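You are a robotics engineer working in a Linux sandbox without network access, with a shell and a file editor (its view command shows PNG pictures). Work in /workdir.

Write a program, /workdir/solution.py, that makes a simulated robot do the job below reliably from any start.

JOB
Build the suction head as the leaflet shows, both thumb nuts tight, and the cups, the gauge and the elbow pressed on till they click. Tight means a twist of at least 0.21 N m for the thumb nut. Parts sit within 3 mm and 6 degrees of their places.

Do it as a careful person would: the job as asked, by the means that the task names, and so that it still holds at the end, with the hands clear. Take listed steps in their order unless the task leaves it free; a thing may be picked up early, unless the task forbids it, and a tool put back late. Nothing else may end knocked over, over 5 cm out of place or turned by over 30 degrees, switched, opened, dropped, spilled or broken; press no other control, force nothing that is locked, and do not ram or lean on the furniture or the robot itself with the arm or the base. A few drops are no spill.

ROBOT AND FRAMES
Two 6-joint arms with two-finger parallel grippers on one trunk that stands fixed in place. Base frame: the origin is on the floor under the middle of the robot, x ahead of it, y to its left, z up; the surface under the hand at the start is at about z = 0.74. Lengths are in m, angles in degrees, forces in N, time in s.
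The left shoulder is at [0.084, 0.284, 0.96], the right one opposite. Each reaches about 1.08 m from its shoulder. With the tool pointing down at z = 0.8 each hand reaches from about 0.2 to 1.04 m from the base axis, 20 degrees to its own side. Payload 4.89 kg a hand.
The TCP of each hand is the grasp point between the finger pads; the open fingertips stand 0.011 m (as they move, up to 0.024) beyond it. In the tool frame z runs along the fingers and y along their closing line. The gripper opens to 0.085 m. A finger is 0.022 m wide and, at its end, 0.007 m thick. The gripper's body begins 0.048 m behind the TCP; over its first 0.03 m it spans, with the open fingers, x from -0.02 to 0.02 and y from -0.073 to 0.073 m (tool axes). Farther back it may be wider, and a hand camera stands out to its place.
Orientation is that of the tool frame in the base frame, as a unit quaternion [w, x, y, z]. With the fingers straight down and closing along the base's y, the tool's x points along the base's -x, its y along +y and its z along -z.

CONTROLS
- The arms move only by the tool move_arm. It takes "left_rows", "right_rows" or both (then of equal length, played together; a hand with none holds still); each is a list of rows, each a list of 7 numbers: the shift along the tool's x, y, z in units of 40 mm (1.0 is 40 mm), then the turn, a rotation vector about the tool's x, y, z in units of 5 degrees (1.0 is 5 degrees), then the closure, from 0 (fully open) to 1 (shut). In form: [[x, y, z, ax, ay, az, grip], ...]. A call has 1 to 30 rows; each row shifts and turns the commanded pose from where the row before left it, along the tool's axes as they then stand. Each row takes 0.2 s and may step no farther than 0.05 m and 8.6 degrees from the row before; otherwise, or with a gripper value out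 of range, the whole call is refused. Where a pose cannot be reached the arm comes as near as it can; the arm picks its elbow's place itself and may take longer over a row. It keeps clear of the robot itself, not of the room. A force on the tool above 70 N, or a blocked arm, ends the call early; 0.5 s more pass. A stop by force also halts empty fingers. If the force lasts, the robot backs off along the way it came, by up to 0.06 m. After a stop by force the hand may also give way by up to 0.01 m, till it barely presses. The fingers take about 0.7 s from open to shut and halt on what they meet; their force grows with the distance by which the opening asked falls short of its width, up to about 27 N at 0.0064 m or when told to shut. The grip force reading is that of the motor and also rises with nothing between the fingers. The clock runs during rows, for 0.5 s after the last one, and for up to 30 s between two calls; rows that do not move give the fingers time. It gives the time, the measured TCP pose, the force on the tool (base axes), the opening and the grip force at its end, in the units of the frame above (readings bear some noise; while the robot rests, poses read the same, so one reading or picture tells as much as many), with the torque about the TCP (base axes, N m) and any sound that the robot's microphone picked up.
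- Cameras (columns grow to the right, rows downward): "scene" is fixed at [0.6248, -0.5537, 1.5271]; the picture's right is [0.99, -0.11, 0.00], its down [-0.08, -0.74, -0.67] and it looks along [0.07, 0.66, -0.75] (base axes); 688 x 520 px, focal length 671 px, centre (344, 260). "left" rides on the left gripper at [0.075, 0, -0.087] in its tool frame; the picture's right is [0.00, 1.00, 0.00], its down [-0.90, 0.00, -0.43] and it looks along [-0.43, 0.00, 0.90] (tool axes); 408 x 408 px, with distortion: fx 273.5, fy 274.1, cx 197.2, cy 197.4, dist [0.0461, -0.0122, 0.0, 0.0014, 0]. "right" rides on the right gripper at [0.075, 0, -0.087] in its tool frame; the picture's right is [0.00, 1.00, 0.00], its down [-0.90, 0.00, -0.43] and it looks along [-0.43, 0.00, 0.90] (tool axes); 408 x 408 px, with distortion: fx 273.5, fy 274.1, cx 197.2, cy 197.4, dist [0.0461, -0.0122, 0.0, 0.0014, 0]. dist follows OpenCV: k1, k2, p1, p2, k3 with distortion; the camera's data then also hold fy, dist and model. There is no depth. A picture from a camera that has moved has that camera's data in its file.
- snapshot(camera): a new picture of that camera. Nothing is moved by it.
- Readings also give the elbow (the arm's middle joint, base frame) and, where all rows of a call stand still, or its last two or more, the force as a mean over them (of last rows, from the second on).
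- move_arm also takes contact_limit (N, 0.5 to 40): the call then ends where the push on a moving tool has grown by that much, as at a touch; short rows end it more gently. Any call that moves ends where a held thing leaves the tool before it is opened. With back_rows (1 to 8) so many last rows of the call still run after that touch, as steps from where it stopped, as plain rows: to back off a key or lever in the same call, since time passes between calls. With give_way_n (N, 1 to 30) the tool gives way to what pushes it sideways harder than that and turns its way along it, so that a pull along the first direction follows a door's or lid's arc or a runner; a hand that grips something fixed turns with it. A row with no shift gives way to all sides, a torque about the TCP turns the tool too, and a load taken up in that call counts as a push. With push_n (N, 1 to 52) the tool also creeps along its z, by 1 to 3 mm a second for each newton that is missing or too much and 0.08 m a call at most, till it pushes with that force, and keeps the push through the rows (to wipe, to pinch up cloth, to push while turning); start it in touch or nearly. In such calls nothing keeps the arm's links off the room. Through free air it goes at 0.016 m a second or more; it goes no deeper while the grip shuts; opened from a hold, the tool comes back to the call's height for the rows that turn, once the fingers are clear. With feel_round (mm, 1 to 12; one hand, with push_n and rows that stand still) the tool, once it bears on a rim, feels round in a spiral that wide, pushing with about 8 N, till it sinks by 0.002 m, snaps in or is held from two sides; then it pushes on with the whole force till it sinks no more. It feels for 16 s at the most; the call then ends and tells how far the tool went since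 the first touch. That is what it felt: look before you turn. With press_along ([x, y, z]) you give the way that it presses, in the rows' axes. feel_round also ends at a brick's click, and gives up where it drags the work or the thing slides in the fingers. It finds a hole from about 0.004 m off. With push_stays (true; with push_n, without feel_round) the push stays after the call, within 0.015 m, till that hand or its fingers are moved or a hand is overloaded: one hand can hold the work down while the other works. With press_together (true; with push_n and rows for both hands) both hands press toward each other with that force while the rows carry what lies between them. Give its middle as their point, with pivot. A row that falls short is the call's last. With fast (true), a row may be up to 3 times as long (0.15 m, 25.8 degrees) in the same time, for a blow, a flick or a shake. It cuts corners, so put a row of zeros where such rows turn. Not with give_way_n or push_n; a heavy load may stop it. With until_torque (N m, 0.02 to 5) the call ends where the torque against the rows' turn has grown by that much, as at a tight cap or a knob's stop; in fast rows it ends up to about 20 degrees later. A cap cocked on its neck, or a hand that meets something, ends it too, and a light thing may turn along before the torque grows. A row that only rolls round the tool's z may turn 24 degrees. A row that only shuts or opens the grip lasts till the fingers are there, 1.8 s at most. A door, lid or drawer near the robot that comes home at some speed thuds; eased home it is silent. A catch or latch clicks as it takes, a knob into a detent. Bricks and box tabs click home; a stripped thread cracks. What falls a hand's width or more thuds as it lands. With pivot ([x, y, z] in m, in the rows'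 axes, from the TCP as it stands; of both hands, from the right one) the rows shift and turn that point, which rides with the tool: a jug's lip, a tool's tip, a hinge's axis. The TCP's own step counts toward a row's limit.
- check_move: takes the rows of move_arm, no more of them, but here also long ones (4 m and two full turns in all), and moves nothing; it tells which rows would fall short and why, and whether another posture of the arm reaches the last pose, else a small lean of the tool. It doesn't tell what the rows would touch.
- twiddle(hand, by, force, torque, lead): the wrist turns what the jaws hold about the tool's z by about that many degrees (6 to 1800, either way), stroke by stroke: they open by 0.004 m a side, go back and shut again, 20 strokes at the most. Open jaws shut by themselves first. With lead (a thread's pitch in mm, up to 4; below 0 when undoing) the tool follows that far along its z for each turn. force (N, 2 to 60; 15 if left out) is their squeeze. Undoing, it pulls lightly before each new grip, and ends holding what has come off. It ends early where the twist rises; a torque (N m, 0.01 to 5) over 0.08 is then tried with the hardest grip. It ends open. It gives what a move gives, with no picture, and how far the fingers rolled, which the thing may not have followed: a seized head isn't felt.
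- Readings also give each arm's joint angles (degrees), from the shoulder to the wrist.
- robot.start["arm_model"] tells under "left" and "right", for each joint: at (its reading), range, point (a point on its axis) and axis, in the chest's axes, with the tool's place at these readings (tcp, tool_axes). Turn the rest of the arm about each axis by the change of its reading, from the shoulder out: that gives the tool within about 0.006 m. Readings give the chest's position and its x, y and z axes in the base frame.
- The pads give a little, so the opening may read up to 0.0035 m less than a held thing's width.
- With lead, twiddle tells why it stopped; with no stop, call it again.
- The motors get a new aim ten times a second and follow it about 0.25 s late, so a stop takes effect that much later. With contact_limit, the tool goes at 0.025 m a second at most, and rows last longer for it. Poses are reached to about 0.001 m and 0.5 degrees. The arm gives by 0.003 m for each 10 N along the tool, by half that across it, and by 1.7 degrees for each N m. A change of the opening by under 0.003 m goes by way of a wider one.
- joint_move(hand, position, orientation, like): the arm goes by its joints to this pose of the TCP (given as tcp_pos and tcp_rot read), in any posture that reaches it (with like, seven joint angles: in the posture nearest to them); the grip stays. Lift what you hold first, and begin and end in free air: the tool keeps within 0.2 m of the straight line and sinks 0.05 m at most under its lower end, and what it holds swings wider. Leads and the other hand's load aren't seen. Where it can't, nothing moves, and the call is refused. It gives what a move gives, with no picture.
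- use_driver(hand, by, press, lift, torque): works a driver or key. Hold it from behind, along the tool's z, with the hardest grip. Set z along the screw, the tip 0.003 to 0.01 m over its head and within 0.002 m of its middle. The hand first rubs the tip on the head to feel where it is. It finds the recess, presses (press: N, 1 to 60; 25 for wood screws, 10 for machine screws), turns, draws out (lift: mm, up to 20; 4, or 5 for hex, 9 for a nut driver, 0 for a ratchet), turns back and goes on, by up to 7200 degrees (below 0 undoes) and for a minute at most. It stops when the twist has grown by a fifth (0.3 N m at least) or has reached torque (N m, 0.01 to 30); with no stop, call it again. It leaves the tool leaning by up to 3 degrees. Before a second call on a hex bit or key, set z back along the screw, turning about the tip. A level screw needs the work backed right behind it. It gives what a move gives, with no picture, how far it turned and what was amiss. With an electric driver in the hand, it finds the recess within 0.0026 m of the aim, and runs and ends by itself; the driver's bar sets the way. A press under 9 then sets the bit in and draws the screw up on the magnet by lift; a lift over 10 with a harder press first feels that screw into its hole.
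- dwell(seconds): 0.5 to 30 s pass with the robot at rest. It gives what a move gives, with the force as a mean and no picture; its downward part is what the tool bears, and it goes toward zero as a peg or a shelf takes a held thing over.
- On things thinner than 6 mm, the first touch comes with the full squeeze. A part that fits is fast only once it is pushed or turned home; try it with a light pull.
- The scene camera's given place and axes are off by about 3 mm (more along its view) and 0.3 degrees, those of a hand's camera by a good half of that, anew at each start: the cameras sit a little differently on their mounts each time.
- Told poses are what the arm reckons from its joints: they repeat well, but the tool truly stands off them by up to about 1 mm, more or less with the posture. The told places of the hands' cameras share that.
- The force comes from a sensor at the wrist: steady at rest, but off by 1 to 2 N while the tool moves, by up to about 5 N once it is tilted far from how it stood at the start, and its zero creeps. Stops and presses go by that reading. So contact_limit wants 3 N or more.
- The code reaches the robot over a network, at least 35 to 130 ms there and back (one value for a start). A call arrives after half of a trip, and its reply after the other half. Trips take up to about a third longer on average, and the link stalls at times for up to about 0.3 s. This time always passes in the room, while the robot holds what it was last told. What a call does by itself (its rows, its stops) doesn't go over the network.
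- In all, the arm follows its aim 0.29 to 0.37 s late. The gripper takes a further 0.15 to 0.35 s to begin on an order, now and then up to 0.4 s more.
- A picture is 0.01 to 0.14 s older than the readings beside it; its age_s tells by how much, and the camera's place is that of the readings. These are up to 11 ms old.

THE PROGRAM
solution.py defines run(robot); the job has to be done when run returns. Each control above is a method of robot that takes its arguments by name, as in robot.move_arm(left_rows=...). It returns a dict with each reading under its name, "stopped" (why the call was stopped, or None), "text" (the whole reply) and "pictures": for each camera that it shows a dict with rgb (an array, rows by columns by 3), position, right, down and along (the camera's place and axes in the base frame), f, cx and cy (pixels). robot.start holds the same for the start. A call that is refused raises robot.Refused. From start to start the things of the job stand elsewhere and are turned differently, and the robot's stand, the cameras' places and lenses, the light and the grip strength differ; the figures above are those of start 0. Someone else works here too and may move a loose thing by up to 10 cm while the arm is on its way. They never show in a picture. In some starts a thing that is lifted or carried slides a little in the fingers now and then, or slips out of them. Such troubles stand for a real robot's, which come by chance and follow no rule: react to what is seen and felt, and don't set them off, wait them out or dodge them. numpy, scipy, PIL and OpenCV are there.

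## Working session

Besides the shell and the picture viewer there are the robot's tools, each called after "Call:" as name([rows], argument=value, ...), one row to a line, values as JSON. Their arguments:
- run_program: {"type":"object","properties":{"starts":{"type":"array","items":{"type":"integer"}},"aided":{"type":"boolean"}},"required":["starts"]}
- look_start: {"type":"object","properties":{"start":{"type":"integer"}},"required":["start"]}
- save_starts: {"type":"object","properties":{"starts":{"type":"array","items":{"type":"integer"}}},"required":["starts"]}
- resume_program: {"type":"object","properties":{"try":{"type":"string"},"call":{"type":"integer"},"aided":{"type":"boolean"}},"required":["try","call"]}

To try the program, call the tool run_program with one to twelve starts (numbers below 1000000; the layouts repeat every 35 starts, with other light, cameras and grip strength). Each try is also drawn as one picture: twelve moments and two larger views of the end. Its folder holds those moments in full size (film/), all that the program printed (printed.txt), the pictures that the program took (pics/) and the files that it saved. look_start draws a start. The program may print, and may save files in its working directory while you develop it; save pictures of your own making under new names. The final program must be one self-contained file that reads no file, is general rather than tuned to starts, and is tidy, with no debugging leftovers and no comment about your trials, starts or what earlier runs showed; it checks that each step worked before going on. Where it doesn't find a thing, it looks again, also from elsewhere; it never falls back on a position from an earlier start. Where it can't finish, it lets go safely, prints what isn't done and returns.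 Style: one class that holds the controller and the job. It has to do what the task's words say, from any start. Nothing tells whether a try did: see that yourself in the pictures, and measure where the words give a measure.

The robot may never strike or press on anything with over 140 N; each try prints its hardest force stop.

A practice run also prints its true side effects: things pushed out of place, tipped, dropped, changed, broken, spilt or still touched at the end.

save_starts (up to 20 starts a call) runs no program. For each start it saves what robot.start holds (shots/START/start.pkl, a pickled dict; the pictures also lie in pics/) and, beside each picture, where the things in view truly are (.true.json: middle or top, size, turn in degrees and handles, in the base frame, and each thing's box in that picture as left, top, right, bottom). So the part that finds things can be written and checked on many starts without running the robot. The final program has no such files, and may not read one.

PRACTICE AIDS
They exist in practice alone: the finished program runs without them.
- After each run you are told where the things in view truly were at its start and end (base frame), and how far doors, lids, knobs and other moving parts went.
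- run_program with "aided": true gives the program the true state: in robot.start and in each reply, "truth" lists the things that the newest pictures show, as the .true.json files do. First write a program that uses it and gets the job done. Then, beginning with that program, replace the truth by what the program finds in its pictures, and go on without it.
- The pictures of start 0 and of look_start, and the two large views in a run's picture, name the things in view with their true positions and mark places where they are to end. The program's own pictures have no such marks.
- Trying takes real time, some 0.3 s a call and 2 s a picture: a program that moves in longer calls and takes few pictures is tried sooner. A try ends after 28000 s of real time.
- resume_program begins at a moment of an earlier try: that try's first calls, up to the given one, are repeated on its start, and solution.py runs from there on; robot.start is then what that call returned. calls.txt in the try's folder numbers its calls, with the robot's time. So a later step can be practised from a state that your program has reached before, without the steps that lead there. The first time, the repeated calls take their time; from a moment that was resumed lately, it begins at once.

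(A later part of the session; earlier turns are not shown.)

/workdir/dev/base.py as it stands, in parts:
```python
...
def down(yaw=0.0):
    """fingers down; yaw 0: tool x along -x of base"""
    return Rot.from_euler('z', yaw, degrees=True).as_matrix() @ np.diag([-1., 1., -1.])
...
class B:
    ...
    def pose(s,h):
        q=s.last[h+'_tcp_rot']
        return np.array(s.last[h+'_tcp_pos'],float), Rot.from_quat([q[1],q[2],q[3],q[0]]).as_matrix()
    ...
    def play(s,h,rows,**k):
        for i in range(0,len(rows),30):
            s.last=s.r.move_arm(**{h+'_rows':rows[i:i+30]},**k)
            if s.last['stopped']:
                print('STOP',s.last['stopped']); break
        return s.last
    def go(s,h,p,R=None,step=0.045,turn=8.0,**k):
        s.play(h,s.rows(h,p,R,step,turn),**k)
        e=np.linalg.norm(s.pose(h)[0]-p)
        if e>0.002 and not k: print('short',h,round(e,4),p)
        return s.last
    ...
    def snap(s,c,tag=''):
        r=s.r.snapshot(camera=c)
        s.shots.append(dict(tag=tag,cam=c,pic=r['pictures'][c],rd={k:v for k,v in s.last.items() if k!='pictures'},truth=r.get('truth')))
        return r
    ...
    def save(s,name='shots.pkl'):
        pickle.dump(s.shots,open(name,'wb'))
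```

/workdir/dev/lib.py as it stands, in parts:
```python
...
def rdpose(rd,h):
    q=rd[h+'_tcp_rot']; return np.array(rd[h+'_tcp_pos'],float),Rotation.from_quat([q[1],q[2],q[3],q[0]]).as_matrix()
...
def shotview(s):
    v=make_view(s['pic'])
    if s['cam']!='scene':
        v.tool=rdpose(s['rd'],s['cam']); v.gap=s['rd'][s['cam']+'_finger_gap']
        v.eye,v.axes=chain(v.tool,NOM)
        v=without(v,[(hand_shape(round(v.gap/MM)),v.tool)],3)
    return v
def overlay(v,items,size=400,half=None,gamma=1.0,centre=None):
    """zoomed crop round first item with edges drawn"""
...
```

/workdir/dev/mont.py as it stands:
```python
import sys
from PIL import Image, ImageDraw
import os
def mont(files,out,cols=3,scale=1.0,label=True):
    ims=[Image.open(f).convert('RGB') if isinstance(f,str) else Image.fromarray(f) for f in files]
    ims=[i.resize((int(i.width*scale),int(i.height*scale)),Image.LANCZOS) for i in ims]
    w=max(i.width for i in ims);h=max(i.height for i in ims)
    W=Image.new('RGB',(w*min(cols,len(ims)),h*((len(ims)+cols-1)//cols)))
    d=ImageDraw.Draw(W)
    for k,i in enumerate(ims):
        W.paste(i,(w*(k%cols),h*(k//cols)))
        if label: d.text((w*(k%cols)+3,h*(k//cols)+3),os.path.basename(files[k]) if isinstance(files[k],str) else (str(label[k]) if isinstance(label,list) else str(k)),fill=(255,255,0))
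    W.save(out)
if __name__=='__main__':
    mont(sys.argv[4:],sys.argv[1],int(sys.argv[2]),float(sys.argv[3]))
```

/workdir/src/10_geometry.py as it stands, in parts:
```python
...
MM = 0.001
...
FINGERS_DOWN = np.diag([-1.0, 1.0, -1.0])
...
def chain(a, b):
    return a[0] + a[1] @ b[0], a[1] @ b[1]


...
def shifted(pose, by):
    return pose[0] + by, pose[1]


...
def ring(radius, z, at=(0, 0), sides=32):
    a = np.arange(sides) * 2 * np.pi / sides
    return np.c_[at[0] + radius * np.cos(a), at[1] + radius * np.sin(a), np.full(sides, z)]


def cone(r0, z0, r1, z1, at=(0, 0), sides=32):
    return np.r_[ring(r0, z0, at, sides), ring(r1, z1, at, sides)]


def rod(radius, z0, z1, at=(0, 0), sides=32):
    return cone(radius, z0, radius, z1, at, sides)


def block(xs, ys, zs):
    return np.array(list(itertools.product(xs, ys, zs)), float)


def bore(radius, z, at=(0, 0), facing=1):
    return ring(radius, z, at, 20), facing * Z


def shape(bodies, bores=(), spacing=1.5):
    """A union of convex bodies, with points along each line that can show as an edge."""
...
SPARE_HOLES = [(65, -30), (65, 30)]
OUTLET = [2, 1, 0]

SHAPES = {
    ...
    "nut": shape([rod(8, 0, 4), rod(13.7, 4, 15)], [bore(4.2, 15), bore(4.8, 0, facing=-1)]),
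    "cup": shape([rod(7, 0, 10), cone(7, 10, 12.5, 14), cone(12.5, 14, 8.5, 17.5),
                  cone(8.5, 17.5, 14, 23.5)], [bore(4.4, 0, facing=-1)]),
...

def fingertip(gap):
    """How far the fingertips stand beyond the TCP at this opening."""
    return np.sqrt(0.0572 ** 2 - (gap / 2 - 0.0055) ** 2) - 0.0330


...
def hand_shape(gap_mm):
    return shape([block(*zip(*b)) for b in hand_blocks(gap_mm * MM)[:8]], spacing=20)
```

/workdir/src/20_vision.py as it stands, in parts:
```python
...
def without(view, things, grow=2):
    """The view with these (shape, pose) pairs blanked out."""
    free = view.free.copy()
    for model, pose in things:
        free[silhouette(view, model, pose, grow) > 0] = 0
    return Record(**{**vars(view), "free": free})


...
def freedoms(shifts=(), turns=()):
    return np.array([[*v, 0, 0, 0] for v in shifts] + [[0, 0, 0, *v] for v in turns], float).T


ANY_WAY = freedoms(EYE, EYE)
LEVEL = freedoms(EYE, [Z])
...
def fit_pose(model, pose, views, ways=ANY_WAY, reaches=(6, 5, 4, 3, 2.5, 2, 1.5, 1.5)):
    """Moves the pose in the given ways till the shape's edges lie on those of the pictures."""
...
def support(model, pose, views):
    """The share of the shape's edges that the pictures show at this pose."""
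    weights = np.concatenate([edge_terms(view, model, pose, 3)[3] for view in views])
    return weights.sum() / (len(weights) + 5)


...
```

View /workdir/v/a.png

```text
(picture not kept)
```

```bash
cd /workdir && cat > /tmp/t5.py <<'EOF'
exec(open('/workdir/dev/lib.py').read())
def gauge(p): return shape([np.r_[ring(3,0),rod(4, 1, p[0])], rod(6.5, p[0], p[1]), rod(20, p[1], 40)],[bore(p[2],40),bore(1.7,40)])
def cup(p): return shape([rod(7, 0, p[0]), cone(7, p[0], p[1], p[2]), cone(p[1], p[2], p[3], p[4]), np.r_[ring(p[3], p[4]), rod(14,p[6], 24)]], [bore(4.4, 0, facing=-1)])
def elbow(p): return shape([np.r_[ring(3,0),rod(4, 1, p[0])], rod(p[7], p[0], p[1], sides=6), block((-7, 7), (-7, 7), (p[1], p[2])), rod(p[5], 7, p[4], (p[3], 0))[:, OUTLET], rod(p[6], p[4], 21.3, (p[3], 0))[:, OUTLET]])
S7=pickle.load(open('runs/007_start30/shots.pkl','rb'));S4=pickle.load(open('runs/004_start0/shots.pkl','rb'));S3=pickle.load(open('runs/003_start0/shots.pkl','rb'))
def best(m,q0,v,ways,n=25,sd=0.003):
    rng=np.random.default_rng(0); c=[fit_pose(m,shifted(q0,rng.normal(size=3)*sd*(k>0)),[v],ways) for k in range(n)]
    return max(c,key=lambda q:support(m,q,[v]))
D={'gauge':[],'cup':[],'elbow':[]}
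P={'gauge':[12,22,19],'cup':[10,12.5,14,8.5,17.5,0,23],'elbow':[12,17,35,27,18.5,6,6.5,6.9]}; F=dict(gauge=gauge,cup=cup,elbow=elbow)
for s in S7:
    if s['tag'] in('gauge_pre','gauge_lift'):
        v=shotview(s); D['gauge'].append([v,chain(v.tool,(np.array([0,0,.044+(0.045 if 'pre' in s['tag'] else 0)]),FINGERS_DOWN))])
for s in S4:
    n,_,k=s['tag'].partition('_')
    if n in D:
        v=shotview(s); h='right' if n=='cup' else 'left'; t=rdpose(s['rd'],h)
        if k in('side','under'): v=without(v,[(hand_shape(round(s['rd'][h+'_finger_gap']/MM)),t)],1)
        if n=='elbow': rel=(np.array([.031,.007,.02]),np.array([[0,-1,0],[0,0,1],[-1,0,0.]]).T)
        else: rel=(np.array([0,0,dict(cup=.0365,gauge=.046)[n]]),FINGERS_DOWN)
        D[n].append([v,chain(t,shifted(rel,Z*.04*(k=='pre')))])
D['elbow'].append([shotview(S3[-3]),D['elbow'][0][1]])
ims=[]
for n in D:
    p=np.array(P[n],float); m=F[n](p)
    for d in D[n]: d[1]=best(m,d[1],d[0],LEVEL if n=='elbow' else freedoms(EYE))
    def ev(p):
        m=F[n](p); qs=[fit_pose(m,q,[v],ANY_WAY,(3,2,2,1.5)) for v,q in D[n]]
        return sum(support(m,q,[d[0]]) for q,d in zip(qs,D[n]))/len(qs),qs
    b,_=ev(p)
    for step in (1.2,0.8,0.5,0.3,0.2):
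        for i in range(len(p)):
            for sg in (1,-1):
                t=p.copy(); t[i]+=sg*step
                if n=='cup' and t[6]>23.9: continue
                e,qs=ev(t)
                if e>b+0.001:
                    b,p=e,t
                    for d,q in zip(D[n],qs): d[1]=q
    print(n,p,b); m=F[n](p)
    ims+=[overlay(v,[(m,q)],360,gamma=0.7) for v,q in D[n][:5]]
mont(ims,'v/a.png',5)
EOF
time python3 /tmp/t5.py
```

```text
gauge [11.8 22.  20. ] 0.6616048690531213
cup [ 8.8 12.2 12.3  8.5 16.8  0.  23.8] 0.7399367561278064
elbow [11.8 17.  34.8 26.5 18.5  6.2  6.5  7.1] 0.5707374391607433
real	0m20.048s
user	0m19.781s
sys	0m0.273s
```

View /workdir/v/a.png

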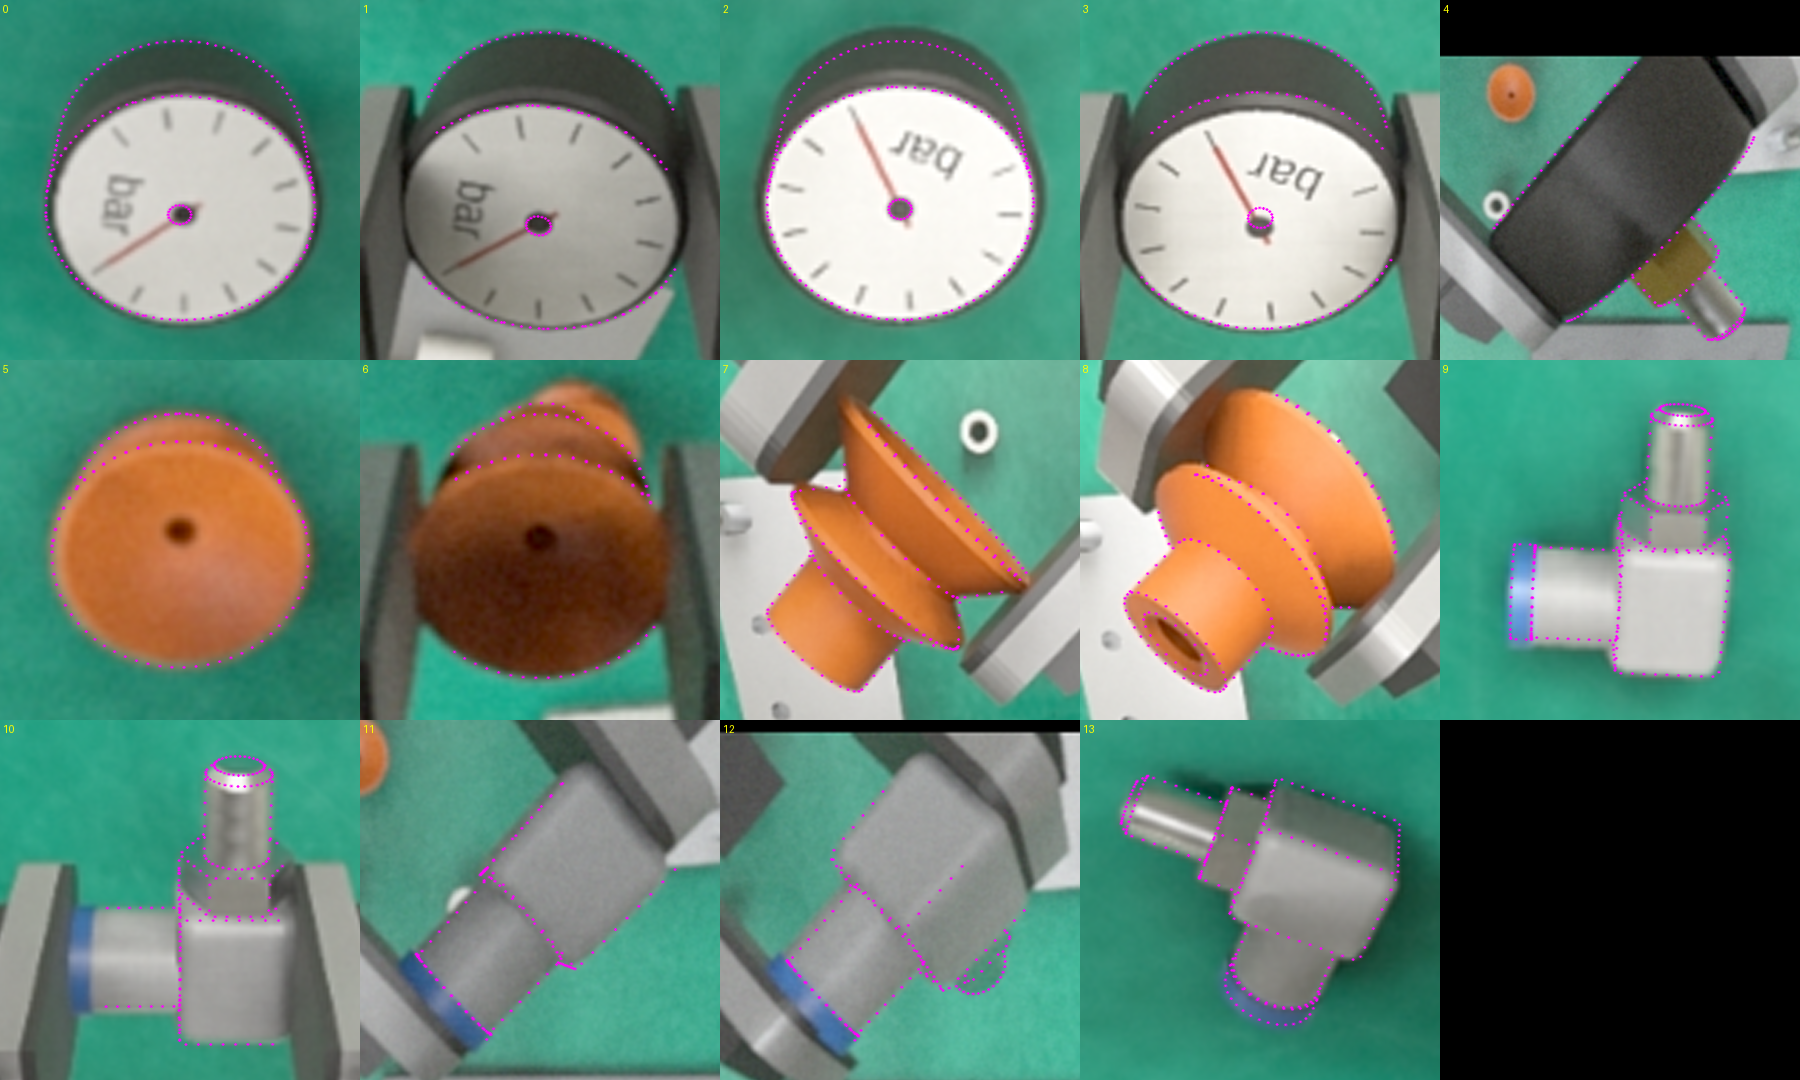

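```bash
cd /workdir && python3 - <<'EOF'
s=open('src/10_geometry.py').read()
a=s.index('    "cup": shape('); b=s.index('def fingertip')
s=s[:a]+'''    "cup": shape([rod(7, 0, 9), cone(7, 9, 12.3, 12.5), cone(12.3, 12.5, 8.5, 16.8),
                  cone(8.5, 16.8, 14.1, 23.9)], [bore(4.4, 0, facing=-1)]),
    "gauge": shape([rod(4, 0.5, 12), rod(6.5, 12, 22),
                    np.r_[rod(20, 22.5, 38.7), ring(19.85, 39.2), ring(19.55, 39.6), ring(19, 40)]],
                   [bore(1.7, 40)]),
    "elbow": shape([rod(4, 0.5, 12), rod(7, 12, 17, sides=6), block((-7, 7), (-7, 7), (17, 35)),
                    rod(6.2, 7, 18.5, (26.5, 0))[:, ::-1], rod(6.5, 18.5, 21.3, (26.5, 0))[:, ::-1]]),
}


'''+s[b:]
s=s.replace("OUTLET = [2, 1, 0]\n","")
open('src/10_geometry.py','w').write(s)
EOF
cat > dev/e6.py <<'EOF'
def run(robot):
    b=B(robot)
    for x,ys in ((0.56,(0.1,0.3,0.5)),(0.80,(0.5,0.3,0.1))):
        for y in ys:
            rows={h:b.rows(h,[x,yy,0.99],down(0)) for h,yy in (('left',y),('right',y-0.6))}
            n=max(map(len,rows.values()))+2
            b.last=robot.move_arm(**{h+'_rows':r+[[0]*7]*(n-len(r)) for h,r in rows.items()})
            if b.last['stopped']: print(b.last['stopped'])
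            b.snap('left','survey'); b.snap('right','survey')
    b.save()
    if abs(robot.start['left_tcp_pos'][0]-0.6812)<0.001:
        f=open('log.txt','w'); h='left'
        b.go(h,[0.78,0.1,0.88],down(0)); b.play(h,[[0]*7]*3)
        for name,row in (('y',[0,.2/40,0,0,0,0,0]),('x',[.2/40,0,0,0,0,0,0]),('tilt',[0,-.2/40,0,np.degrees(.2/242)/5,0,0,0]),('pitch',[.2/40,0,0,0,np.degrees(.2/242)/5,0,0])):
            p0,R=b.pose(h); out=[]
            for sg in [1]*14+[-1]*8:
                b.play(h,[[sg*v for v in row]]); out.append(R.T@(b.pose(h)[0]-p0)*1000)
            print(name,file=f); print(np.array2string(np.array(out).T.round(1),max_line_width=200,suppress_small=True),file=f)
        f.close()
EOF
cat dev/base.py dev/e6.py > solution.py
```

```text
(no output)
```

Call:
run_program(starts=[0,1,2,3,5,8,9,14,17,20,21,23], aided=true)

```text
start 0: the program ran to its end; ended at 98 s after 108 calls; force stops 0; side effects: none; picture: runs/008_start0/film.png
truly, at the start (base frame, m): vacuum manifold middle [0.792, 0.132, 0.774], turned -86.0 degrees; brass stem middle [0.712, 0.378, 0.783], turned -92.0 degrees; nylon sleeve middle [0.704, 0.178, 0.752], turned 164.0 degrees; brass stem middle [0.71, 0.318, 0.783], turned -92.0 degrees; nylon sleeve middle [0.704, -0.017, 0.752], turned -142.0 degrees; brass stem middle [0.772, 0.376, 0.783], turned -92.0 degrees; nylon sleeve middle [0.641, -0.019, 0.752], turned 151.0 degrees; brass stem middle [0.77, 0.316, 0.783], turned -92.0 degrees; nylon sleeve middle [0.641, -0.185, 0.748], turned -91.0 degrees; clamp bar middle [0.92, 0.135, 0.757], turned -102.0 degrees; suction cup middle [0.653, 0.043, 0.752], turned -137.0 degrees; suction cup middle [0.944, -0.038, 0.752], turned 107.0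 degrees; suction cup middle [0.803, -0.208, 0.76], turned 47.0 degrees; suction cup middle [0.884, -0.044, 0.752], turned -39.0 degrees; thumb nut middle [0.96, -0.184, 0.747], turned -1.0 degrees; thumb nut middle [0.864, -0.168, 0.752], turned -114.0 degrees
truly, at the end (base frame, m): vacuum manifold middle [0.792, 0.132, 0.774], turned -86.0 degrees; brass stem middle [0.712, 0.378, 0.783], turned -92.0 degrees; nylon sleeve middle [0.704, 0.178, 0.752], turned 164.0 degrees; brass stem middle [0.71, 0.318, 0.783], turned -92.0 degrees; nylon sleeve middle [0.704, -0.017, 0.752], turned -142.0 degrees; brass stem middle [0.772, 0.376, 0.783], turned -92.0 degrees; nylon sleeve middle [0.641, -0.019, 0.752], turned 151.0 degrees; brass stem middle [0.77, 0.316, 0.783], turned -92.0 degrees; nylon sleeve middle [0.641, -0.185, 0.748], turned -91.0 degrees; clamp bar middle [0.92, 0.135, 0.757], turned -102.0 degrees; suction cup middle [0.653, 0.043, 0.752], turned -137.0 degrees; suction cup middle [0.944, -0.038, 0.752], turned 107.0 degrees; suction cup middle [0.803, -0.208, 0.76], turned 47.0 degrees; suction cup middle [0.884, -0.044, 0.752], turned -39.0 degrees; thumb nut middle [0.96, -0.184, 0.747], turned -1.0 degrees; thumb nut middle [0.864, -0.168, 0.752], turned -114.0 degrees

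start 1: the program ran to its end; ended at 14 s after 18 calls; force stops 0; side effects: none; picture: runs/008_start1/film.png
truly, at the start (base frame, m): vacuum manifold middle [0.807, 0.039, 0.774], turned -92.0 degrees; brass stem middle [0.746, 0.31, 0.783], turned -100.0 degrees; nylon sleeve middle [0.765, -0.418, 0.752], turned 162.0 degrees; brass stem middle [0.735, 0.251, 0.783], turned -100.0 degrees; nylon sleeve middle [0.635, -0.214, 0.752], turned -66.0 degrees; brass stem middle [0.805, 0.3, 0.783], turned -100.0 degrees; nylon sleeve middle [0.68, -0.052, 0.752], turned -156.0 degrees; brass stem middle [0.794, 0.241, 0.783], turned -100.0 degrees; nylon sleeve middle [0.729, 0.128, 0.752], turned -80.0 degrees; clamp bar middle [0.939, 0.017, 0.757], turned -104.0 degrees; suction cup middle [0.715, -0.309, 0.76], turned 78.0 degrees; suction cup middle [1.004, -0.227, 0.752], turned 41.0 degrees; suction cup middle [0.833, -0.15, 0.752], turned 129.0 degrees; suction cup middle [0.79, -0.29, 0.76], turned 38.0 degrees; thumb nut middle [0.743, -0.375, 0.751], turned -8.0 degrees; thumb nut middle [0.898, -0.324, 0.755], turned -17.0 degrees
truly, at the end (base frame, m): vacuum manifold middle [0.807, 0.039, 0.774], turned -92.0 degrees; brass stem middle [0.746, 0.31, 0.783], turned -100.0 degrees; nylon sleeve middle [0.765, -0.418, 0.752], turned 162.0 degrees; brass stem middle [0.735, 0.251, 0.783], turned -100.0 degrees; brass stem middle [0.805, 0.3, 0.783], turned -100.0 degrees; nylon sleeve middle [0.68, -0.052, 0.752], turned -156.0 degrees; brass stem middle [0.794, 0.241, 0.783], turned -100.0 degrees; nylon sleeve middle [0.729, 0.128, 0.752], turned -80.0 degrees; clamp bar middle [0.939, 0.017, 0.757], turned -104.0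 degrees; suction cup middle [0.715, -0.309, 0.76], turned 78.0 degrees; suction cup middle [1.004, -0.227, 0.752], turned 41.0 degrees; suction cup middle [0.833, -0.15, 0.752], turned 129.0 degrees; suction cup middle [0.79, -0.29, 0.76], turned 38.0 degrees; thumb nut middle [0.743, -0.375, 0.751], turned -8.0 degrees; thumb nut middle [0.898, -0.324, 0.755], turned -17.0 degrees; vacuum gauge middle [0.966, 0.218, 0.76], turned 113.0 degrees

start 2: the program ran to its end; ended at 14 s after 18 calls; force stops 0; side effects: none; picture: runs/008_start2/film.png
truly, at the start (base frame, m): vacuum manifold middle [0.766, 0.093, 0.774], turned -100.0 degrees; brass stem middle [0.7, 0.379, 0.783], turned -90.0 degrees; nylon sleeve middle [0.863, -0.386, 0.752], turned 42.0 degrees; brass stem middle [0.7, 0.319, 0.783], turned -90.0 degrees; nylon sleeve middle [0.698, -0.314, 0.76], turned -136.0 degrees; brass stem middle [0.76, 0.379, 0.783], turned -90.0 degrees; nylon sleeve middle [0.592, 0.064, 0.752], turned -61.0 degrees; brass stem middle [0.76, 0.319, 0.783], turned -90.0 degrees; nylon sleeve middle [0.916, -0.072, 0.752], turned 28.0 degrees; clamp bar middle [0.921, 0.086, 0.757], turned -80.0 degrees; suction cup middle [0.677, -0.098, 0.752], turned 109.0 degrees; suction cup middle [0.787, -0.084, 0.752], turned -13.0 degrees; suction cup middle [0.965, -0.203, 0.752], turned 154.0 degrees; suction cup middle [0.749, -0.34, 0.751], turned 25.0 degrees; thumb nut middle [0.61, 0.0, 0.747], turned -23.0 degrees; thumb nut middle [0.969, -0.1, 0.747], turned -75.0 degrees
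truly, at the end (base frame, m): vacuum manifold middle [0.766, 0.093, 0.774], turned -100.0 degrees; nylon sleeve middle [0.863, -0.386, 0.752], turned 42.0 degrees; nylon sleeve middle [0.698, -0.314, 0.76], turned -136.0 degrees; nylon sleeve middle [0.592, 0.064, 0.752], turned -61.0 degrees; brass stem middle [0.76, 0.319, 0.783], turned -90.0 degrees; nylon sleeve middle [0.916, -0.072, 0.752], turned 28.0 degrees; clamp bar middle [0.921, 0.086, 0.757], turned -80.0 degrees; suction cup middle [0.677, -0.098, 0.752], turned 109.0 degrees; suction cup middle [0.787, -0.084, 0.752], turned -13.0 degrees; suction cup middle [0.965, -0.203, 0.752], turned 154.0 degrees; suction cup middle [0.749, -0.34, 0.751], turned 25.0 degrees; thumb nut middle [0.61, 0.0, 0.747], turned -23.0 degrees; thumb nut middle [0.969, -0.1, 0.747], turned -75.0 degrees; vacuum gauge middle [0.948, 0.281, 0.76], turned 60.0 degrees; air elbow middle [0.901, 0.394, 0.747], turned 0.0 degrees; bar rest middle [0.921, 0.086, 0.747], turned -80.0 degrees

start 3: the program ran to its end; ended at 15 s after 18 calls; force stops 0; side effects: none; picture: runs/008_start3/film.png
truly, at the start (base frame, m): vacuum manifold middle [0.711, 0.112, 0.774], turned 10.0 degrees; brass stem middle [0.657, 0.308, 0.783], turned -62.0 degrees; nylon sleeve middle [0.955, -0.292, 0.752], turned -145.0 degrees; brass stem middle [0.685, 0.255, 0.783], turned -62.0 degrees; nylon sleeve middle [0.689, -0.282, 0.76], turned -179.0 degrees; brass stem middle [0.71, 0.336, 0.783], turned -62.0 degrees; nylon sleeve middle [0.933, -0.156, 0.752], turned 15.0 degrees; brass stem middle [0.738, 0.283, 0.783], turned -62.0 degrees; nylon sleeve middle [0.885, 0.177, 0.752], turned 156.0 degrees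; clamp bar middle [0.893, 0.021, 0.757], turned -91.0 degrees; suction cup middle [0.683, -0.006, 0.752], turned 20.0 degrees; suction cup middle [0.605, -0.277, 0.752], turned 115.0 degrees; suction cup middle [0.604, -0.093, 0.752], turned -39.0 degrees; suction cup middle [0.617, -0.149, 0.752], turned 45.0 degrees; thumb nut middle [0.59, -0.157, 0.747], turned -12.0 degrees; thumb nut middle [0.97, -0.22, 0.747], turned 78.0 degrees
truly, at the end (base frame, m): vacuum manifold middle [0.711, 0.112, 0.774], turned 10.0 degrees; brass stem middle [0.657, 0.308, 0.783], turned -62.0 degrees; nylon sleeve middle [0.955, -0.292, 0.752], turned -145.0 degrees; brass stem middle [0.685, 0.255, 0.783], turned -62.0 degrees; nylon sleeve middle [0.689, -0.282, 0.76], turned -179.0 degrees; brass stem middle [0.71, 0.336, 0.783], turned -62.0 degrees; nylon sleeve middle [0.933, -0.156, 0.752], turned 15.0 degrees; brass stem middle [0.738, 0.283, 0.783], turned -62.0 degrees; nylon sleeve middle [0.885, 0.177, 0.752], turned 156.0 degrees; clamp bar middle [0.893, 0.021, 0.757], turned -91.0 degrees; suction cup middle [0.683, -0.006, 0.752], turned 20.0 degrees; suction cup middle [0.605, -0.277, 0.752], turned 115.0 degrees; suction cup middle [0.604, -0.093, 0.752], turned -39.0 degrees; suction cup middle [0.617, -0.149, 0.752], turned 45.0 degrees; thumb nut middle [0.59, -0.157, 0.747], turned -12.0 degrees; thumb nut middle [0.97, -0.22, 0.747], turned 78.0 degrees

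start 5: the program ran to its end; ended at 15 s after 18 calls; force stops 0; side effects: none; picture: runs/008_start5/film.png
truly, at the start (base frame, m): vacuum manifold middle [0.659, 0.039, 0.774], turned -109.0 degrees; brass stem middle [0.569, 0.286, 0.783], turned -88.0 degrees; nylon sleeve middle [0.705, -0.179, 0.748], turned 177.0 degrees; brass stem middle [0.57, 0.226, 0.783], turned -88.0 degrees; nylon sleeve middle [0.653, -0.278, 0.76], turned 38.0 degrees; brass stem middle [0.629, 0.287, 0.783], turned -88.0 degrees; nylon sleeve middle [0.658, -0.144, 0.752], turned 178.0 degrees; brass stem middle [0.63, 0.227, 0.783], turned -88.0 degrees; nylon sleeve middle [0.726, -0.163, 0.752], turned -67.0 degrees; clamp bar middle [0.834, -0.006, 0.757], turned -70.0 degrees; suction cup middle [0.494, -0.348, 0.752], turned 41.0 degrees; suction cup middle [0.754, -0.445, 0.752], turned 152.0 degrees; suction cup middle [0.532, -0.156, 0.752], turned 108.0 degrees; suction cup middle [0.519, -0.335, 0.752], turned 58.0 degrees; thumb nut middle [0.831, -0.281, 0.747], turned 179.0 degrees; thumb nut middle [0.638, -0.389, 0.747], turned 41.0 degrees
truly, at the end (base frame, m): vacuum manifold middle [0.659, 0.039, 0.774], turned -109.0 degrees; brass stem middle [0.569, 0.286, 0.783], turned -88.0 degrees; nylon sleeve middle [0.705, -0.179, 0.748], turned 177.0 degrees; brass stem middle [0.57, 0.226, 0.783], turned -88.0 degrees; nylon sleeve middle [0.653, -0.278, 0.76], turned 38.0 degrees; brass stem middle [0.629, 0.287, 0.783], turned -88.0 degrees; nylon sleeve middle [0.658, -0.144, 0.752], turned 178.0 degrees; brass stem middle [0.63, 0.227, 0.783], turned -88.0 degrees; nylon sleeve middle [0.726, -0.163, 0.752], turned -67.0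 degrees; clamp bar middle [0.834, -0.006, 0.757], turned -70.0 degrees; suction cup middle [0.494, -0.348, 0.752], turned 41.0 degrees; suction cup middle [0.754, -0.445, 0.752], turned 152.0 degrees; suction cup middle [0.532, -0.156, 0.752], turned 108.0 degrees; suction cup middle [0.519, -0.335, 0.752], turned 58.0 degrees; thumb nut middle [0.831, -0.281, 0.747], turned 179.0 degrees; thumb nut middle [0.638, -0.389, 0.747], turned 41.0 degrees

start 8: the program ran to its end; ended at 15 s after 18 calls; force stops 0; side effects: none; picture: runs/008_start8/film.png
truly, at the start (base frame, m): vacuum manifold middle [0.894, 0.072, 0.774], turned -94.0 degrees; brass stem middle [0.812, 0.473, 0.783], turned -120.0 degrees; nylon sleeve middle [0.958, -0.249, 0.76], turned 147.0 degrees; brass stem middle [0.782, 0.421, 0.783], turned -120.0 degrees; nylon sleeve middle [0.73, -0.23, 0.752], turned -41.0 degrees; brass stem middle [0.864, 0.443, 0.783], turned -120.0 degrees; nylon sleeve middle [0.796, -0.008, 0.752], turned -133.0 degrees; brass stem middle [0.834, 0.391, 0.783], turned -120.0 degrees; nylon sleeve middle [1.036, -0.042, 0.752], turned 171.0 degrees; clamp bar middle [0.985, 0.1, 0.757], turned -90.0 degrees; suction cup middle [0.735, 0.12, 0.752], turned 79.0 degrees; suction cup middle [0.724, 0.009, 0.752], turned -58.0 degrees; suction cup middle [0.713, -0.077, 0.752], turned 72.0 degrees; suction cup middle [0.889, -0.223, 0.76], turned 173.0 degrees; thumb nut middle [0.904, -0.11, 0.756], turned 87.0 degrees; thumb nut middle [0.804, -0.315, 0.747], turned -94.0 degrees
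truly, at the end (base frame, m): vacuum manifold middle [0.894, 0.072, 0.774], turned -94.0 degrees; brass stem middle [0.812, 0.473, 0.783], turned -120.0 degrees; nylon sleeve middle [0.958, -0.249, 0.76], turned 147.0 degrees; brass stem middle [0.782, 0.421, 0.783], turned -120.0 degrees; nylon sleeve middle [0.73, -0.23, 0.752], turned -41.0 degrees; brass stem middle [0.864, 0.443, 0.783], turned -120.0 degrees; nylon sleeve middle [0.796, -0.008, 0.752], turned -133.0 degrees; brass stem middle [0.834, 0.391, 0.783], turned -120.0 degrees; nylon sleeve middle [1.036, -0.042, 0.752], turned 171.0 degrees; clamp bar middle [0.985, 0.1, 0.757], turned -90.0 degrees; suction cup middle [0.735, 0.12, 0.752], turned 79.0 degrees; suction cup middle [0.724, 0.009, 0.752], turned -58.0 degrees; suction cup middle [0.713, -0.077, 0.752], turned 72.0 degrees; suction cup middle [0.889, -0.223, 0.76], turned 173.0 degrees; thumb nut middle [0.904, -0.11, 0.756], turned 87.0 degrees; thumb nut middle [0.804, -0.315, 0.747], turned -94.0 degrees

start 9: the program ran to its end; ended at 14 s after 18 calls; force stops 0; side effects: none; picture: runs/008_start9/film.png
truly, at the start (base frame, m): vacuum manifold middle [0.784, -0.099, 0.774], turned -85.0 degrees; brass stem middle [0.732, 0.174, 0.783], turned -91.0 degrees; nylon sleeve middle [0.9, -0.427, 0.76], turned -88.0 degrees; brass stem middle [0.731, 0.114, 0.783], turned -91.0 degrees; nylon sleeve middle [0.665, -0.323, 0.752], turned 172.0 degrees; brass stem middle [0.792, 0.173, 0.783], turned -91.0 degrees; nylon sleeve middle [1.018, 0.013, 0.752], turned -31.0 degrees; brass stem middle [0.791, 0.113, 0.783], turned -91.0 degrees; nylon sleeve middle [0.656, -0.125, 0.752], turned -109.0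 degrees; clamp bar middle [0.935, -0.104, 0.757], turned -80.0 degrees; suction cup middle [0.98, -0.365, 0.752], turned 103.0 degrees; suction cup middle [0.872, -0.264, 0.752], turned -97.0 degrees; suction cup middle [0.896, -0.514, 0.752], turned -136.0 degrees; suction cup middle [0.655, -0.282, 0.752], turned -101.0 degrees; thumb nut middle [0.949, -0.27, 0.747], turned 131.0 degrees; thumb nut middle [0.79, -0.309, 0.755], turned -2.0 degrees
truly, at the end (base frame, m): vacuum manifold middle [0.784, -0.099, 0.774], turned -85.0 degrees; brass stem middle [0.732, 0.174, 0.783], turned -91.0 degrees; nylon sleeve middle [0.9, -0.427, 0.76], turned -88.0 degrees; brass stem middle [0.731, 0.114, 0.783], turned -91.0 degrees; nylon sleeve middle [0.665, -0.323, 0.752], turned 172.0 degrees; brass stem middle [0.792, 0.173, 0.783], turned -91.0 degrees; nylon sleeve middle [1.018, 0.013, 0.752], turned -31.0 degrees; brass stem middle [0.791, 0.113, 0.783], turned -91.0 degrees; nylon sleeve middle [0.656, -0.125, 0.752], turned -109.0 degrees; clamp bar middle [0.935, -0.104, 0.757], turned -80.0 degrees; suction cup middle [0.98, -0.365, 0.752], turned 103.0 degrees; suction cup middle [0.872, -0.264, 0.752], turned -97.0 degrees; suction cup middle [0.896, -0.514, 0.752], turned -136.0 degrees; suction cup middle [0.655, -0.282, 0.752], turned -101.0 degrees; thumb nut middle [0.949, -0.27, 0.747], turned 131.0 degrees; thumb nut middle [0.79, -0.309, 0.755], turned -2.0 degrees

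start 14: the program ran to its end; ended at 14 s after 18 calls; force stops 0; side effects: none; picture: runs/008_start14/film.png
truly, at the start (base frame, m): vacuum manifold middle [0.594, -0.107, 0.774], turned 94.0 degrees; brass stem middle [0.716, 0.151, 0.783], turned -92.0 degrees; nylon sleeve middle [0.802, -0.432, 0.76], turned 131.0 degrees; brass stem middle [0.714, 0.091, 0.783], turned -92.0 degrees; nylon sleeve middle [0.65, -0.497, 0.752], turned -156.0 degrees; brass stem middle [0.776, 0.149, 0.783], turned -92.0 degrees; nylon sleeve middle [0.86, -0.343, 0.752], turned -111.0 degrees; brass stem middle [0.774, 0.089, 0.783], turned -92.0 degrees; nylon sleeve middle [0.737, -0.231, 0.752], turned 39.0 degrees; clamp bar middle [0.83, -0.095, 0.757], turned -87.0 degrees; suction cup middle [0.553, -0.35, 0.752], turned 164.0 degrees; suction cup middle [0.92, -0.428, 0.752], turned 16.0 degrees; suction cup middle [0.809, -0.273, 0.752], turned -25.0 degrees; suction cup middle [0.545, -0.284, 0.752], turned 34.0 degrees; thumb nut middle [0.565, -0.457, 0.747], turned -24.0 degrees; thumb nut middle [0.804, -0.54, 0.747], turned 53.0 degrees
truly, at the end (base frame, m): vacuum manifold middle [0.594, -0.107, 0.774], turned 94.0 degrees; brass stem middle [0.716, 0.151, 0.783], turned -92.0 degrees; nylon sleeve middle [0.802, -0.432, 0.76], turned 131.0 degrees; brass stem middle [0.714, 0.091, 0.783], turned -92.0 degrees; nylon sleeve middle [0.65, -0.497, 0.752], turned -156.0 degrees; brass stem middle [0.776, 0.149, 0.783], turned -92.0 degrees; nylon sleeve middle [0.86, -0.343, 0.752], turned -111.0 degrees; brass stem middle [0.774, 0.089, 0.783], turned -92.0 degrees; nylon sleeve middle [0.737, -0.231, 0.752], turned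 39.0 degrees; clamp bar middle [0.83, -0.095, 0.757], turned -87.0 degrees; suction cup middle [0.553, -0.35, 0.752], turned 164.0 degrees; suction cup middle [0.92, -0.428, 0.752], turned 16.0 degrees; suction cup middle [0.809, -0.273, 0.752], turned -25.0 degrees; suction cup middle [0.545, -0.284, 0.752], turned 34.0 degrees; thumb nut middle [0.565, -0.457, 0.747], turned -24.0 degrees; thumb nut middle [0.804, -0.54, 0.747], turned 53.0 degrees

start 17: the program ran to its end; ended at 14 s after 18 calls; force stops 0; side effects: none; picture: runs/008_start17/film.png
truly, at the start (base frame, m): vacuum manifold middle [0.585, 0.08, 0.774], turned 78.0 degrees; brass stem middle [0.624, 0.325, 0.783], turned -88.0 degrees; nylon sleeve middle [0.796, -0.11, 0.752], turned 142.0 degrees; brass stem middle [0.627, 0.266, 0.783], turned -88.0 degrees; nylon sleeve middle [0.727, 0.093, 0.752], turned -95.0 degrees; brass stem middle [0.684, 0.328, 0.783], turned -88.0 degrees; nylon sleeve middle [0.665, -0.101, 0.752], turned 133.0 degrees; brass stem middle [0.687, 0.268, 0.783], turned -88.0 degrees; nylon sleeve middle [0.705, 0.019, 0.752], turned -141.0 degrees; clamp bar middle [0.837, 0.055, 0.757], turned -86.0 degrees; suction cup middle [0.836, -0.187, 0.752], turned 113.0 degrees; suction cup middle [0.843, -0.241, 0.752], turned -22.0 degrees; suction cup middle [0.772, -0.391, 0.752], turned 89.0 degrees; suction cup middle [0.558, -0.234, 0.752], turned 160.0 degrees; thumb nut middle [0.724, -0.041, 0.747], turned -33.0 degrees; thumb nut middle [0.774, -0.313, 0.752], turned -137.0 degrees
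truly, at the end (base frame, m): vacuum manifold middle [0.585, 0.08, 0.774], turned 78.0 degrees; brass stem middle [0.624, 0.325, 0.783], turned -88.0 degrees; nylon sleeve middle [0.796, -0.11, 0.752], turned 142.0 degrees; brass stem middle [0.627, 0.266, 0.783], turned -88.0 degrees; nylon sleeve middle [0.727, 0.093, 0.752], turned -95.0 degrees; brass stem middle [0.684, 0.328, 0.783], turned -88.0 degrees; nylon sleeve middle [0.665, -0.101, 0.752], turned 133.0 degrees; brass stem middle [0.687, 0.268, 0.783], turned -88.0 degrees; nylon sleeve middle [0.705, 0.019, 0.752], turned -141.0 degrees; clamp bar middle [0.837, 0.055, 0.757], turned -86.0 degrees; suction cup middle [0.836, -0.187, 0.752], turned 113.0 degrees; suction cup middle [0.843, -0.241, 0.752], turned -22.0 degrees; suction cup middle [0.772, -0.391, 0.752], turned 89.0 degrees; suction cup middle [0.558, -0.234, 0.752], turned 160.0 degrees; thumb nut middle [0.724, -0.041, 0.747], turned -33.0 degrees; thumb nut middle [0.774, -0.313, 0.752], turned -137.0 degrees

start 20: the program ran to its end; ended at 16 s after 18 calls; force stops 0; side effects: none; picture: runs/008_start20/film.png
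truly, at the start (base frame, m): vacuum manifold middle [0.656, 0.006, 0.774], turned -11.0 degrees; brass stem middle [0.654, 0.358, 0.783], turned -121.0 degrees; nylon sleeve middle [0.634, -0.118, 0.752], turned 75.0 degrees; brass stem middle [0.623, 0.306, 0.783], turned -121.0 degrees; nylon sleeve middle [0.736, -0.291, 0.76], turned 69.0 degrees; brass stem middle [0.706, 0.327, 0.783], turned -121.0 degrees; nylon sleeve middle [0.916, -0.116, 0.752], turned -63.0 degrees; brass stem middle [0.675, 0.276, 0.783], turned -121.0 degrees; nylon sleeve middle [0.663, -0.3, 0.76], turned 81.0 degrees; clamp bar middle [0.846, 0.047, 0.757], turned -89.0 degrees; suction cup middle [0.781, -0.096, 0.752], turned 21.0 degrees; suction cup middle [0.683, -0.105, 0.752], turned -4.0 degrees; suction cup middle [0.51, -0.271, 0.752], turned -129.0 degrees; suction cup middle [0.676, -0.213, 0.76], turned 134.0 degrees; thumb nut middle [0.835, -0.295, 0.747], turned 84.0 degrees; thumb nut middle [0.844, -0.412, 0.747], turned 54.0 degrees
truly, at the end (base frame, m): vacuum manifold middle [0.656, 0.006, 0.774], turned -11.0 degrees; brass stem middle [0.654, 0.358, 0.783], turned -121.0 degrees; nylon sleeve middle [0.634, -0.118, 0.752], turned 75.0 degrees; brass stem middle [0.623, 0.306, 0.783], turned -121.0 degrees; nylon sleeve middle [0.736, -0.291, 0.76], turned 69.0 degrees; brass stem middle [0.706, 0.327, 0.783], turned -121.0 degrees; nylon sleeve middle [0.916, -0.116, 0.752], turned -63.0 degrees; brass stem middle [0.675, 0.276, 0.783], turned -121.0 degrees; nylon sleeve middle [0.663, -0.3, 0.76], turned 81.0 degrees; clamp bar middle [0.846, 0.047, 0.757], turned -89.0 degrees; suction cup middle [0.781, -0.096, 0.752], turned 21.0 degrees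; suction cup middle [0.683, -0.105, 0.752], turned -4.0 degrees; thumb nut middle [0.835, -0.295, 0.747], turned 84.0 degrees; thumb nut middle [0.844, -0.412, 0.747], turned 54.0 degrees; vacuum gauge middle [0.665, 0.146, 0.76], turned 175.0 degrees; air elbow middle [0.913, -0.045, 0.747], turned 82.0 degrees

start 21: the program ran to its end; ended at 14 s after 18 calls; force stops 0; side effects: none; picture: runs/008_start21/film.png
truly, at the start (base frame, m): vacuum manifold middle [0.724, 0.068, 0.774], turned -97.0 degrees; brass stem middle [0.703, 0.349, 0.783], turned -87.0 degrees; nylon sleeve middle [0.924, -0.17, 0.752], turned 129.0 degrees; brass stem middle [0.706, 0.289, 0.783], turned -87.0 degrees; nylon sleeve middle [0.672, -0.114, 0.752], turned -52.0 degrees; brass stem middle [0.763, 0.352, 0.783], turned -87.0 degrees; nylon sleeve middle [0.845, -0.282, 0.752], turned 13.0 degrees; brass stem middle [0.766, 0.292, 0.783], turned -87.0 degrees; nylon sleeve middle [0.925, 0.126, 0.752], turned 99.0 degrees; clamp bar middle [0.831, 0.002, 0.757], turned -95.0 degrees; suction cup middle [0.633, -0.205, 0.76], turned 4.0 degrees; suction cup middle [0.577, -0.022, 0.752], turned -55.0 degrees; suction cup middle [0.55, 0.063, 0.752], turned 71.0 degrees; suction cup middle [0.548, -0.147, 0.752], turned -7.0 degrees; thumb nut middle [0.585, -0.093, 0.747], turned -101.0 degrees; thumb nut middle [0.858, -0.364, 0.747], turned 29.0 degrees
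truly, at the end (base frame, m): vacuum manifold middle [0.724, 0.068, 0.774], turned -97.0 degrees; brass stem middle [0.703, 0.349, 0.783], turned -87.0 degrees; nylon sleeve middle [0.924, -0.17, 0.752], turned 129.0 degrees; brass stem middle [0.706, 0.289, 0.783], turned -87.0 degrees; nylon sleeve middle [0.672, -0.114, 0.752], turned -52.0 degrees; brass stem middle [0.763, 0.352, 0.783], turned -87.0 degrees; nylon sleeve middle [0.845, -0.282, 0.752], turned 13.0 degrees; brass stem middle [0.766, 0.292, 0.783], turned -87.0 degrees; nylon sleeve middle [0.925, 0.126, 0.752], turned 99.0 degrees; clamp bar middle [0.831, 0.002, 0.757], turned -95.0 degrees; suction cup middle [0.633, -0.205, 0.76], turned 4.0 degrees; suction cup middle [0.577, -0.022, 0.752], turned -55.0 degrees; suction cup middle [0.55, 0.063, 0.752], turned 71.0 degrees; suction cup middle [0.548, -0.147, 0.752], turned -7.0 degrees; thumb nut middle [0.585, -0.093, 0.747], turned -101.0 degrees; thumb nut middle [0.858, -0.364, 0.747], turned 29.0 degrees

start 23: the program ran to its end; ended at 14 s after 18 calls; force stops 0; side effects: none; picture: runs/008_start23/film.png
truly, at the start (base frame, m): vacuum manifold middle [0.774, -0.103, 0.774], turned 100.0 degrees; brass stem middle [0.729, 0.15, 0.783], turned -76.0 degrees; nylon sleeve middle [0.89, -0.353, 0.752], turned -92.0 degrees; brass stem middle [0.743, 0.092, 0.783], turned -76.0 degrees; nylon sleeve middle [0.842, -0.521, 0.752], turned 105.0 degrees; brass stem middle [0.787, 0.164, 0.783], turned -76.0 degrees; nylon sleeve middle [0.623, -0.467, 0.752], turned 175.0 degrees; brass stem middle [0.802, 0.106, 0.783], turned -76.0 degrees; nylon sleeve middle [0.959, -0.122, 0.752], turned 24.0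 degrees; clamp bar middle [0.888, -0.115, 0.757], turned -89.0 degrees; suction cup middle [0.697, -0.447, 0.76], turned 119.0 degrees; suction cup middle [0.937, -0.419, 0.752], turned -124.0 degrees; suction cup middle [0.67, -0.271, 0.752], turned 128.0 degrees; suction cup middle [0.932, -0.324, 0.752], turned 114.0 degrees; thumb nut middle [0.63, -0.186, 0.747], turned -153.0 degrees; thumb nut middle [0.738, -0.347, 0.755], turned 135.0 degrees
truly, at the end (base frame, m): vacuum manifold middle [0.774, -0.103, 0.774], turned 100.0 degrees; brass stem middle [0.729, 0.15, 0.783], turned -76.0 degrees; nylon sleeve middle [0.89, -0.353, 0.752], turned -92.0 degrees; brass stem middle [0.743, 0.092, 0.783], turned -76.0 degrees; nylon sleeve middle [0.842, -0.521, 0.752], turned 105.0 degrees; brass stem middle [0.787, 0.164, 0.783], turned -76.0 degrees; nylon sleeve middle [0.623, -0.467, 0.752], turned 175.0 degrees; brass stem middle [0.802, 0.106, 0.783], turned -76.0 degrees; nylon sleeve middle [0.959, -0.122, 0.752], turned 24.0 degrees; clamp bar middle [0.888, -0.115, 0.757], turned -89.0 degrees; suction cup middle [0.697, -0.447, 0.76], turned 119.0 degrees; suction cup middle [0.937, -0.419, 0.752], turned -124.0 degrees; suction cup middle [0.67, -0.271, 0.752], turned 128.0 degrees; suction cup middle [0.932, -0.324, 0.752], turned 114.0 degrees; thumb nut middle [0.63, -0.186, 0.747], turned -153.0 degrees; thumb nut middle [0.738, -0.347, 0.755], turned 135.0 degrees
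```

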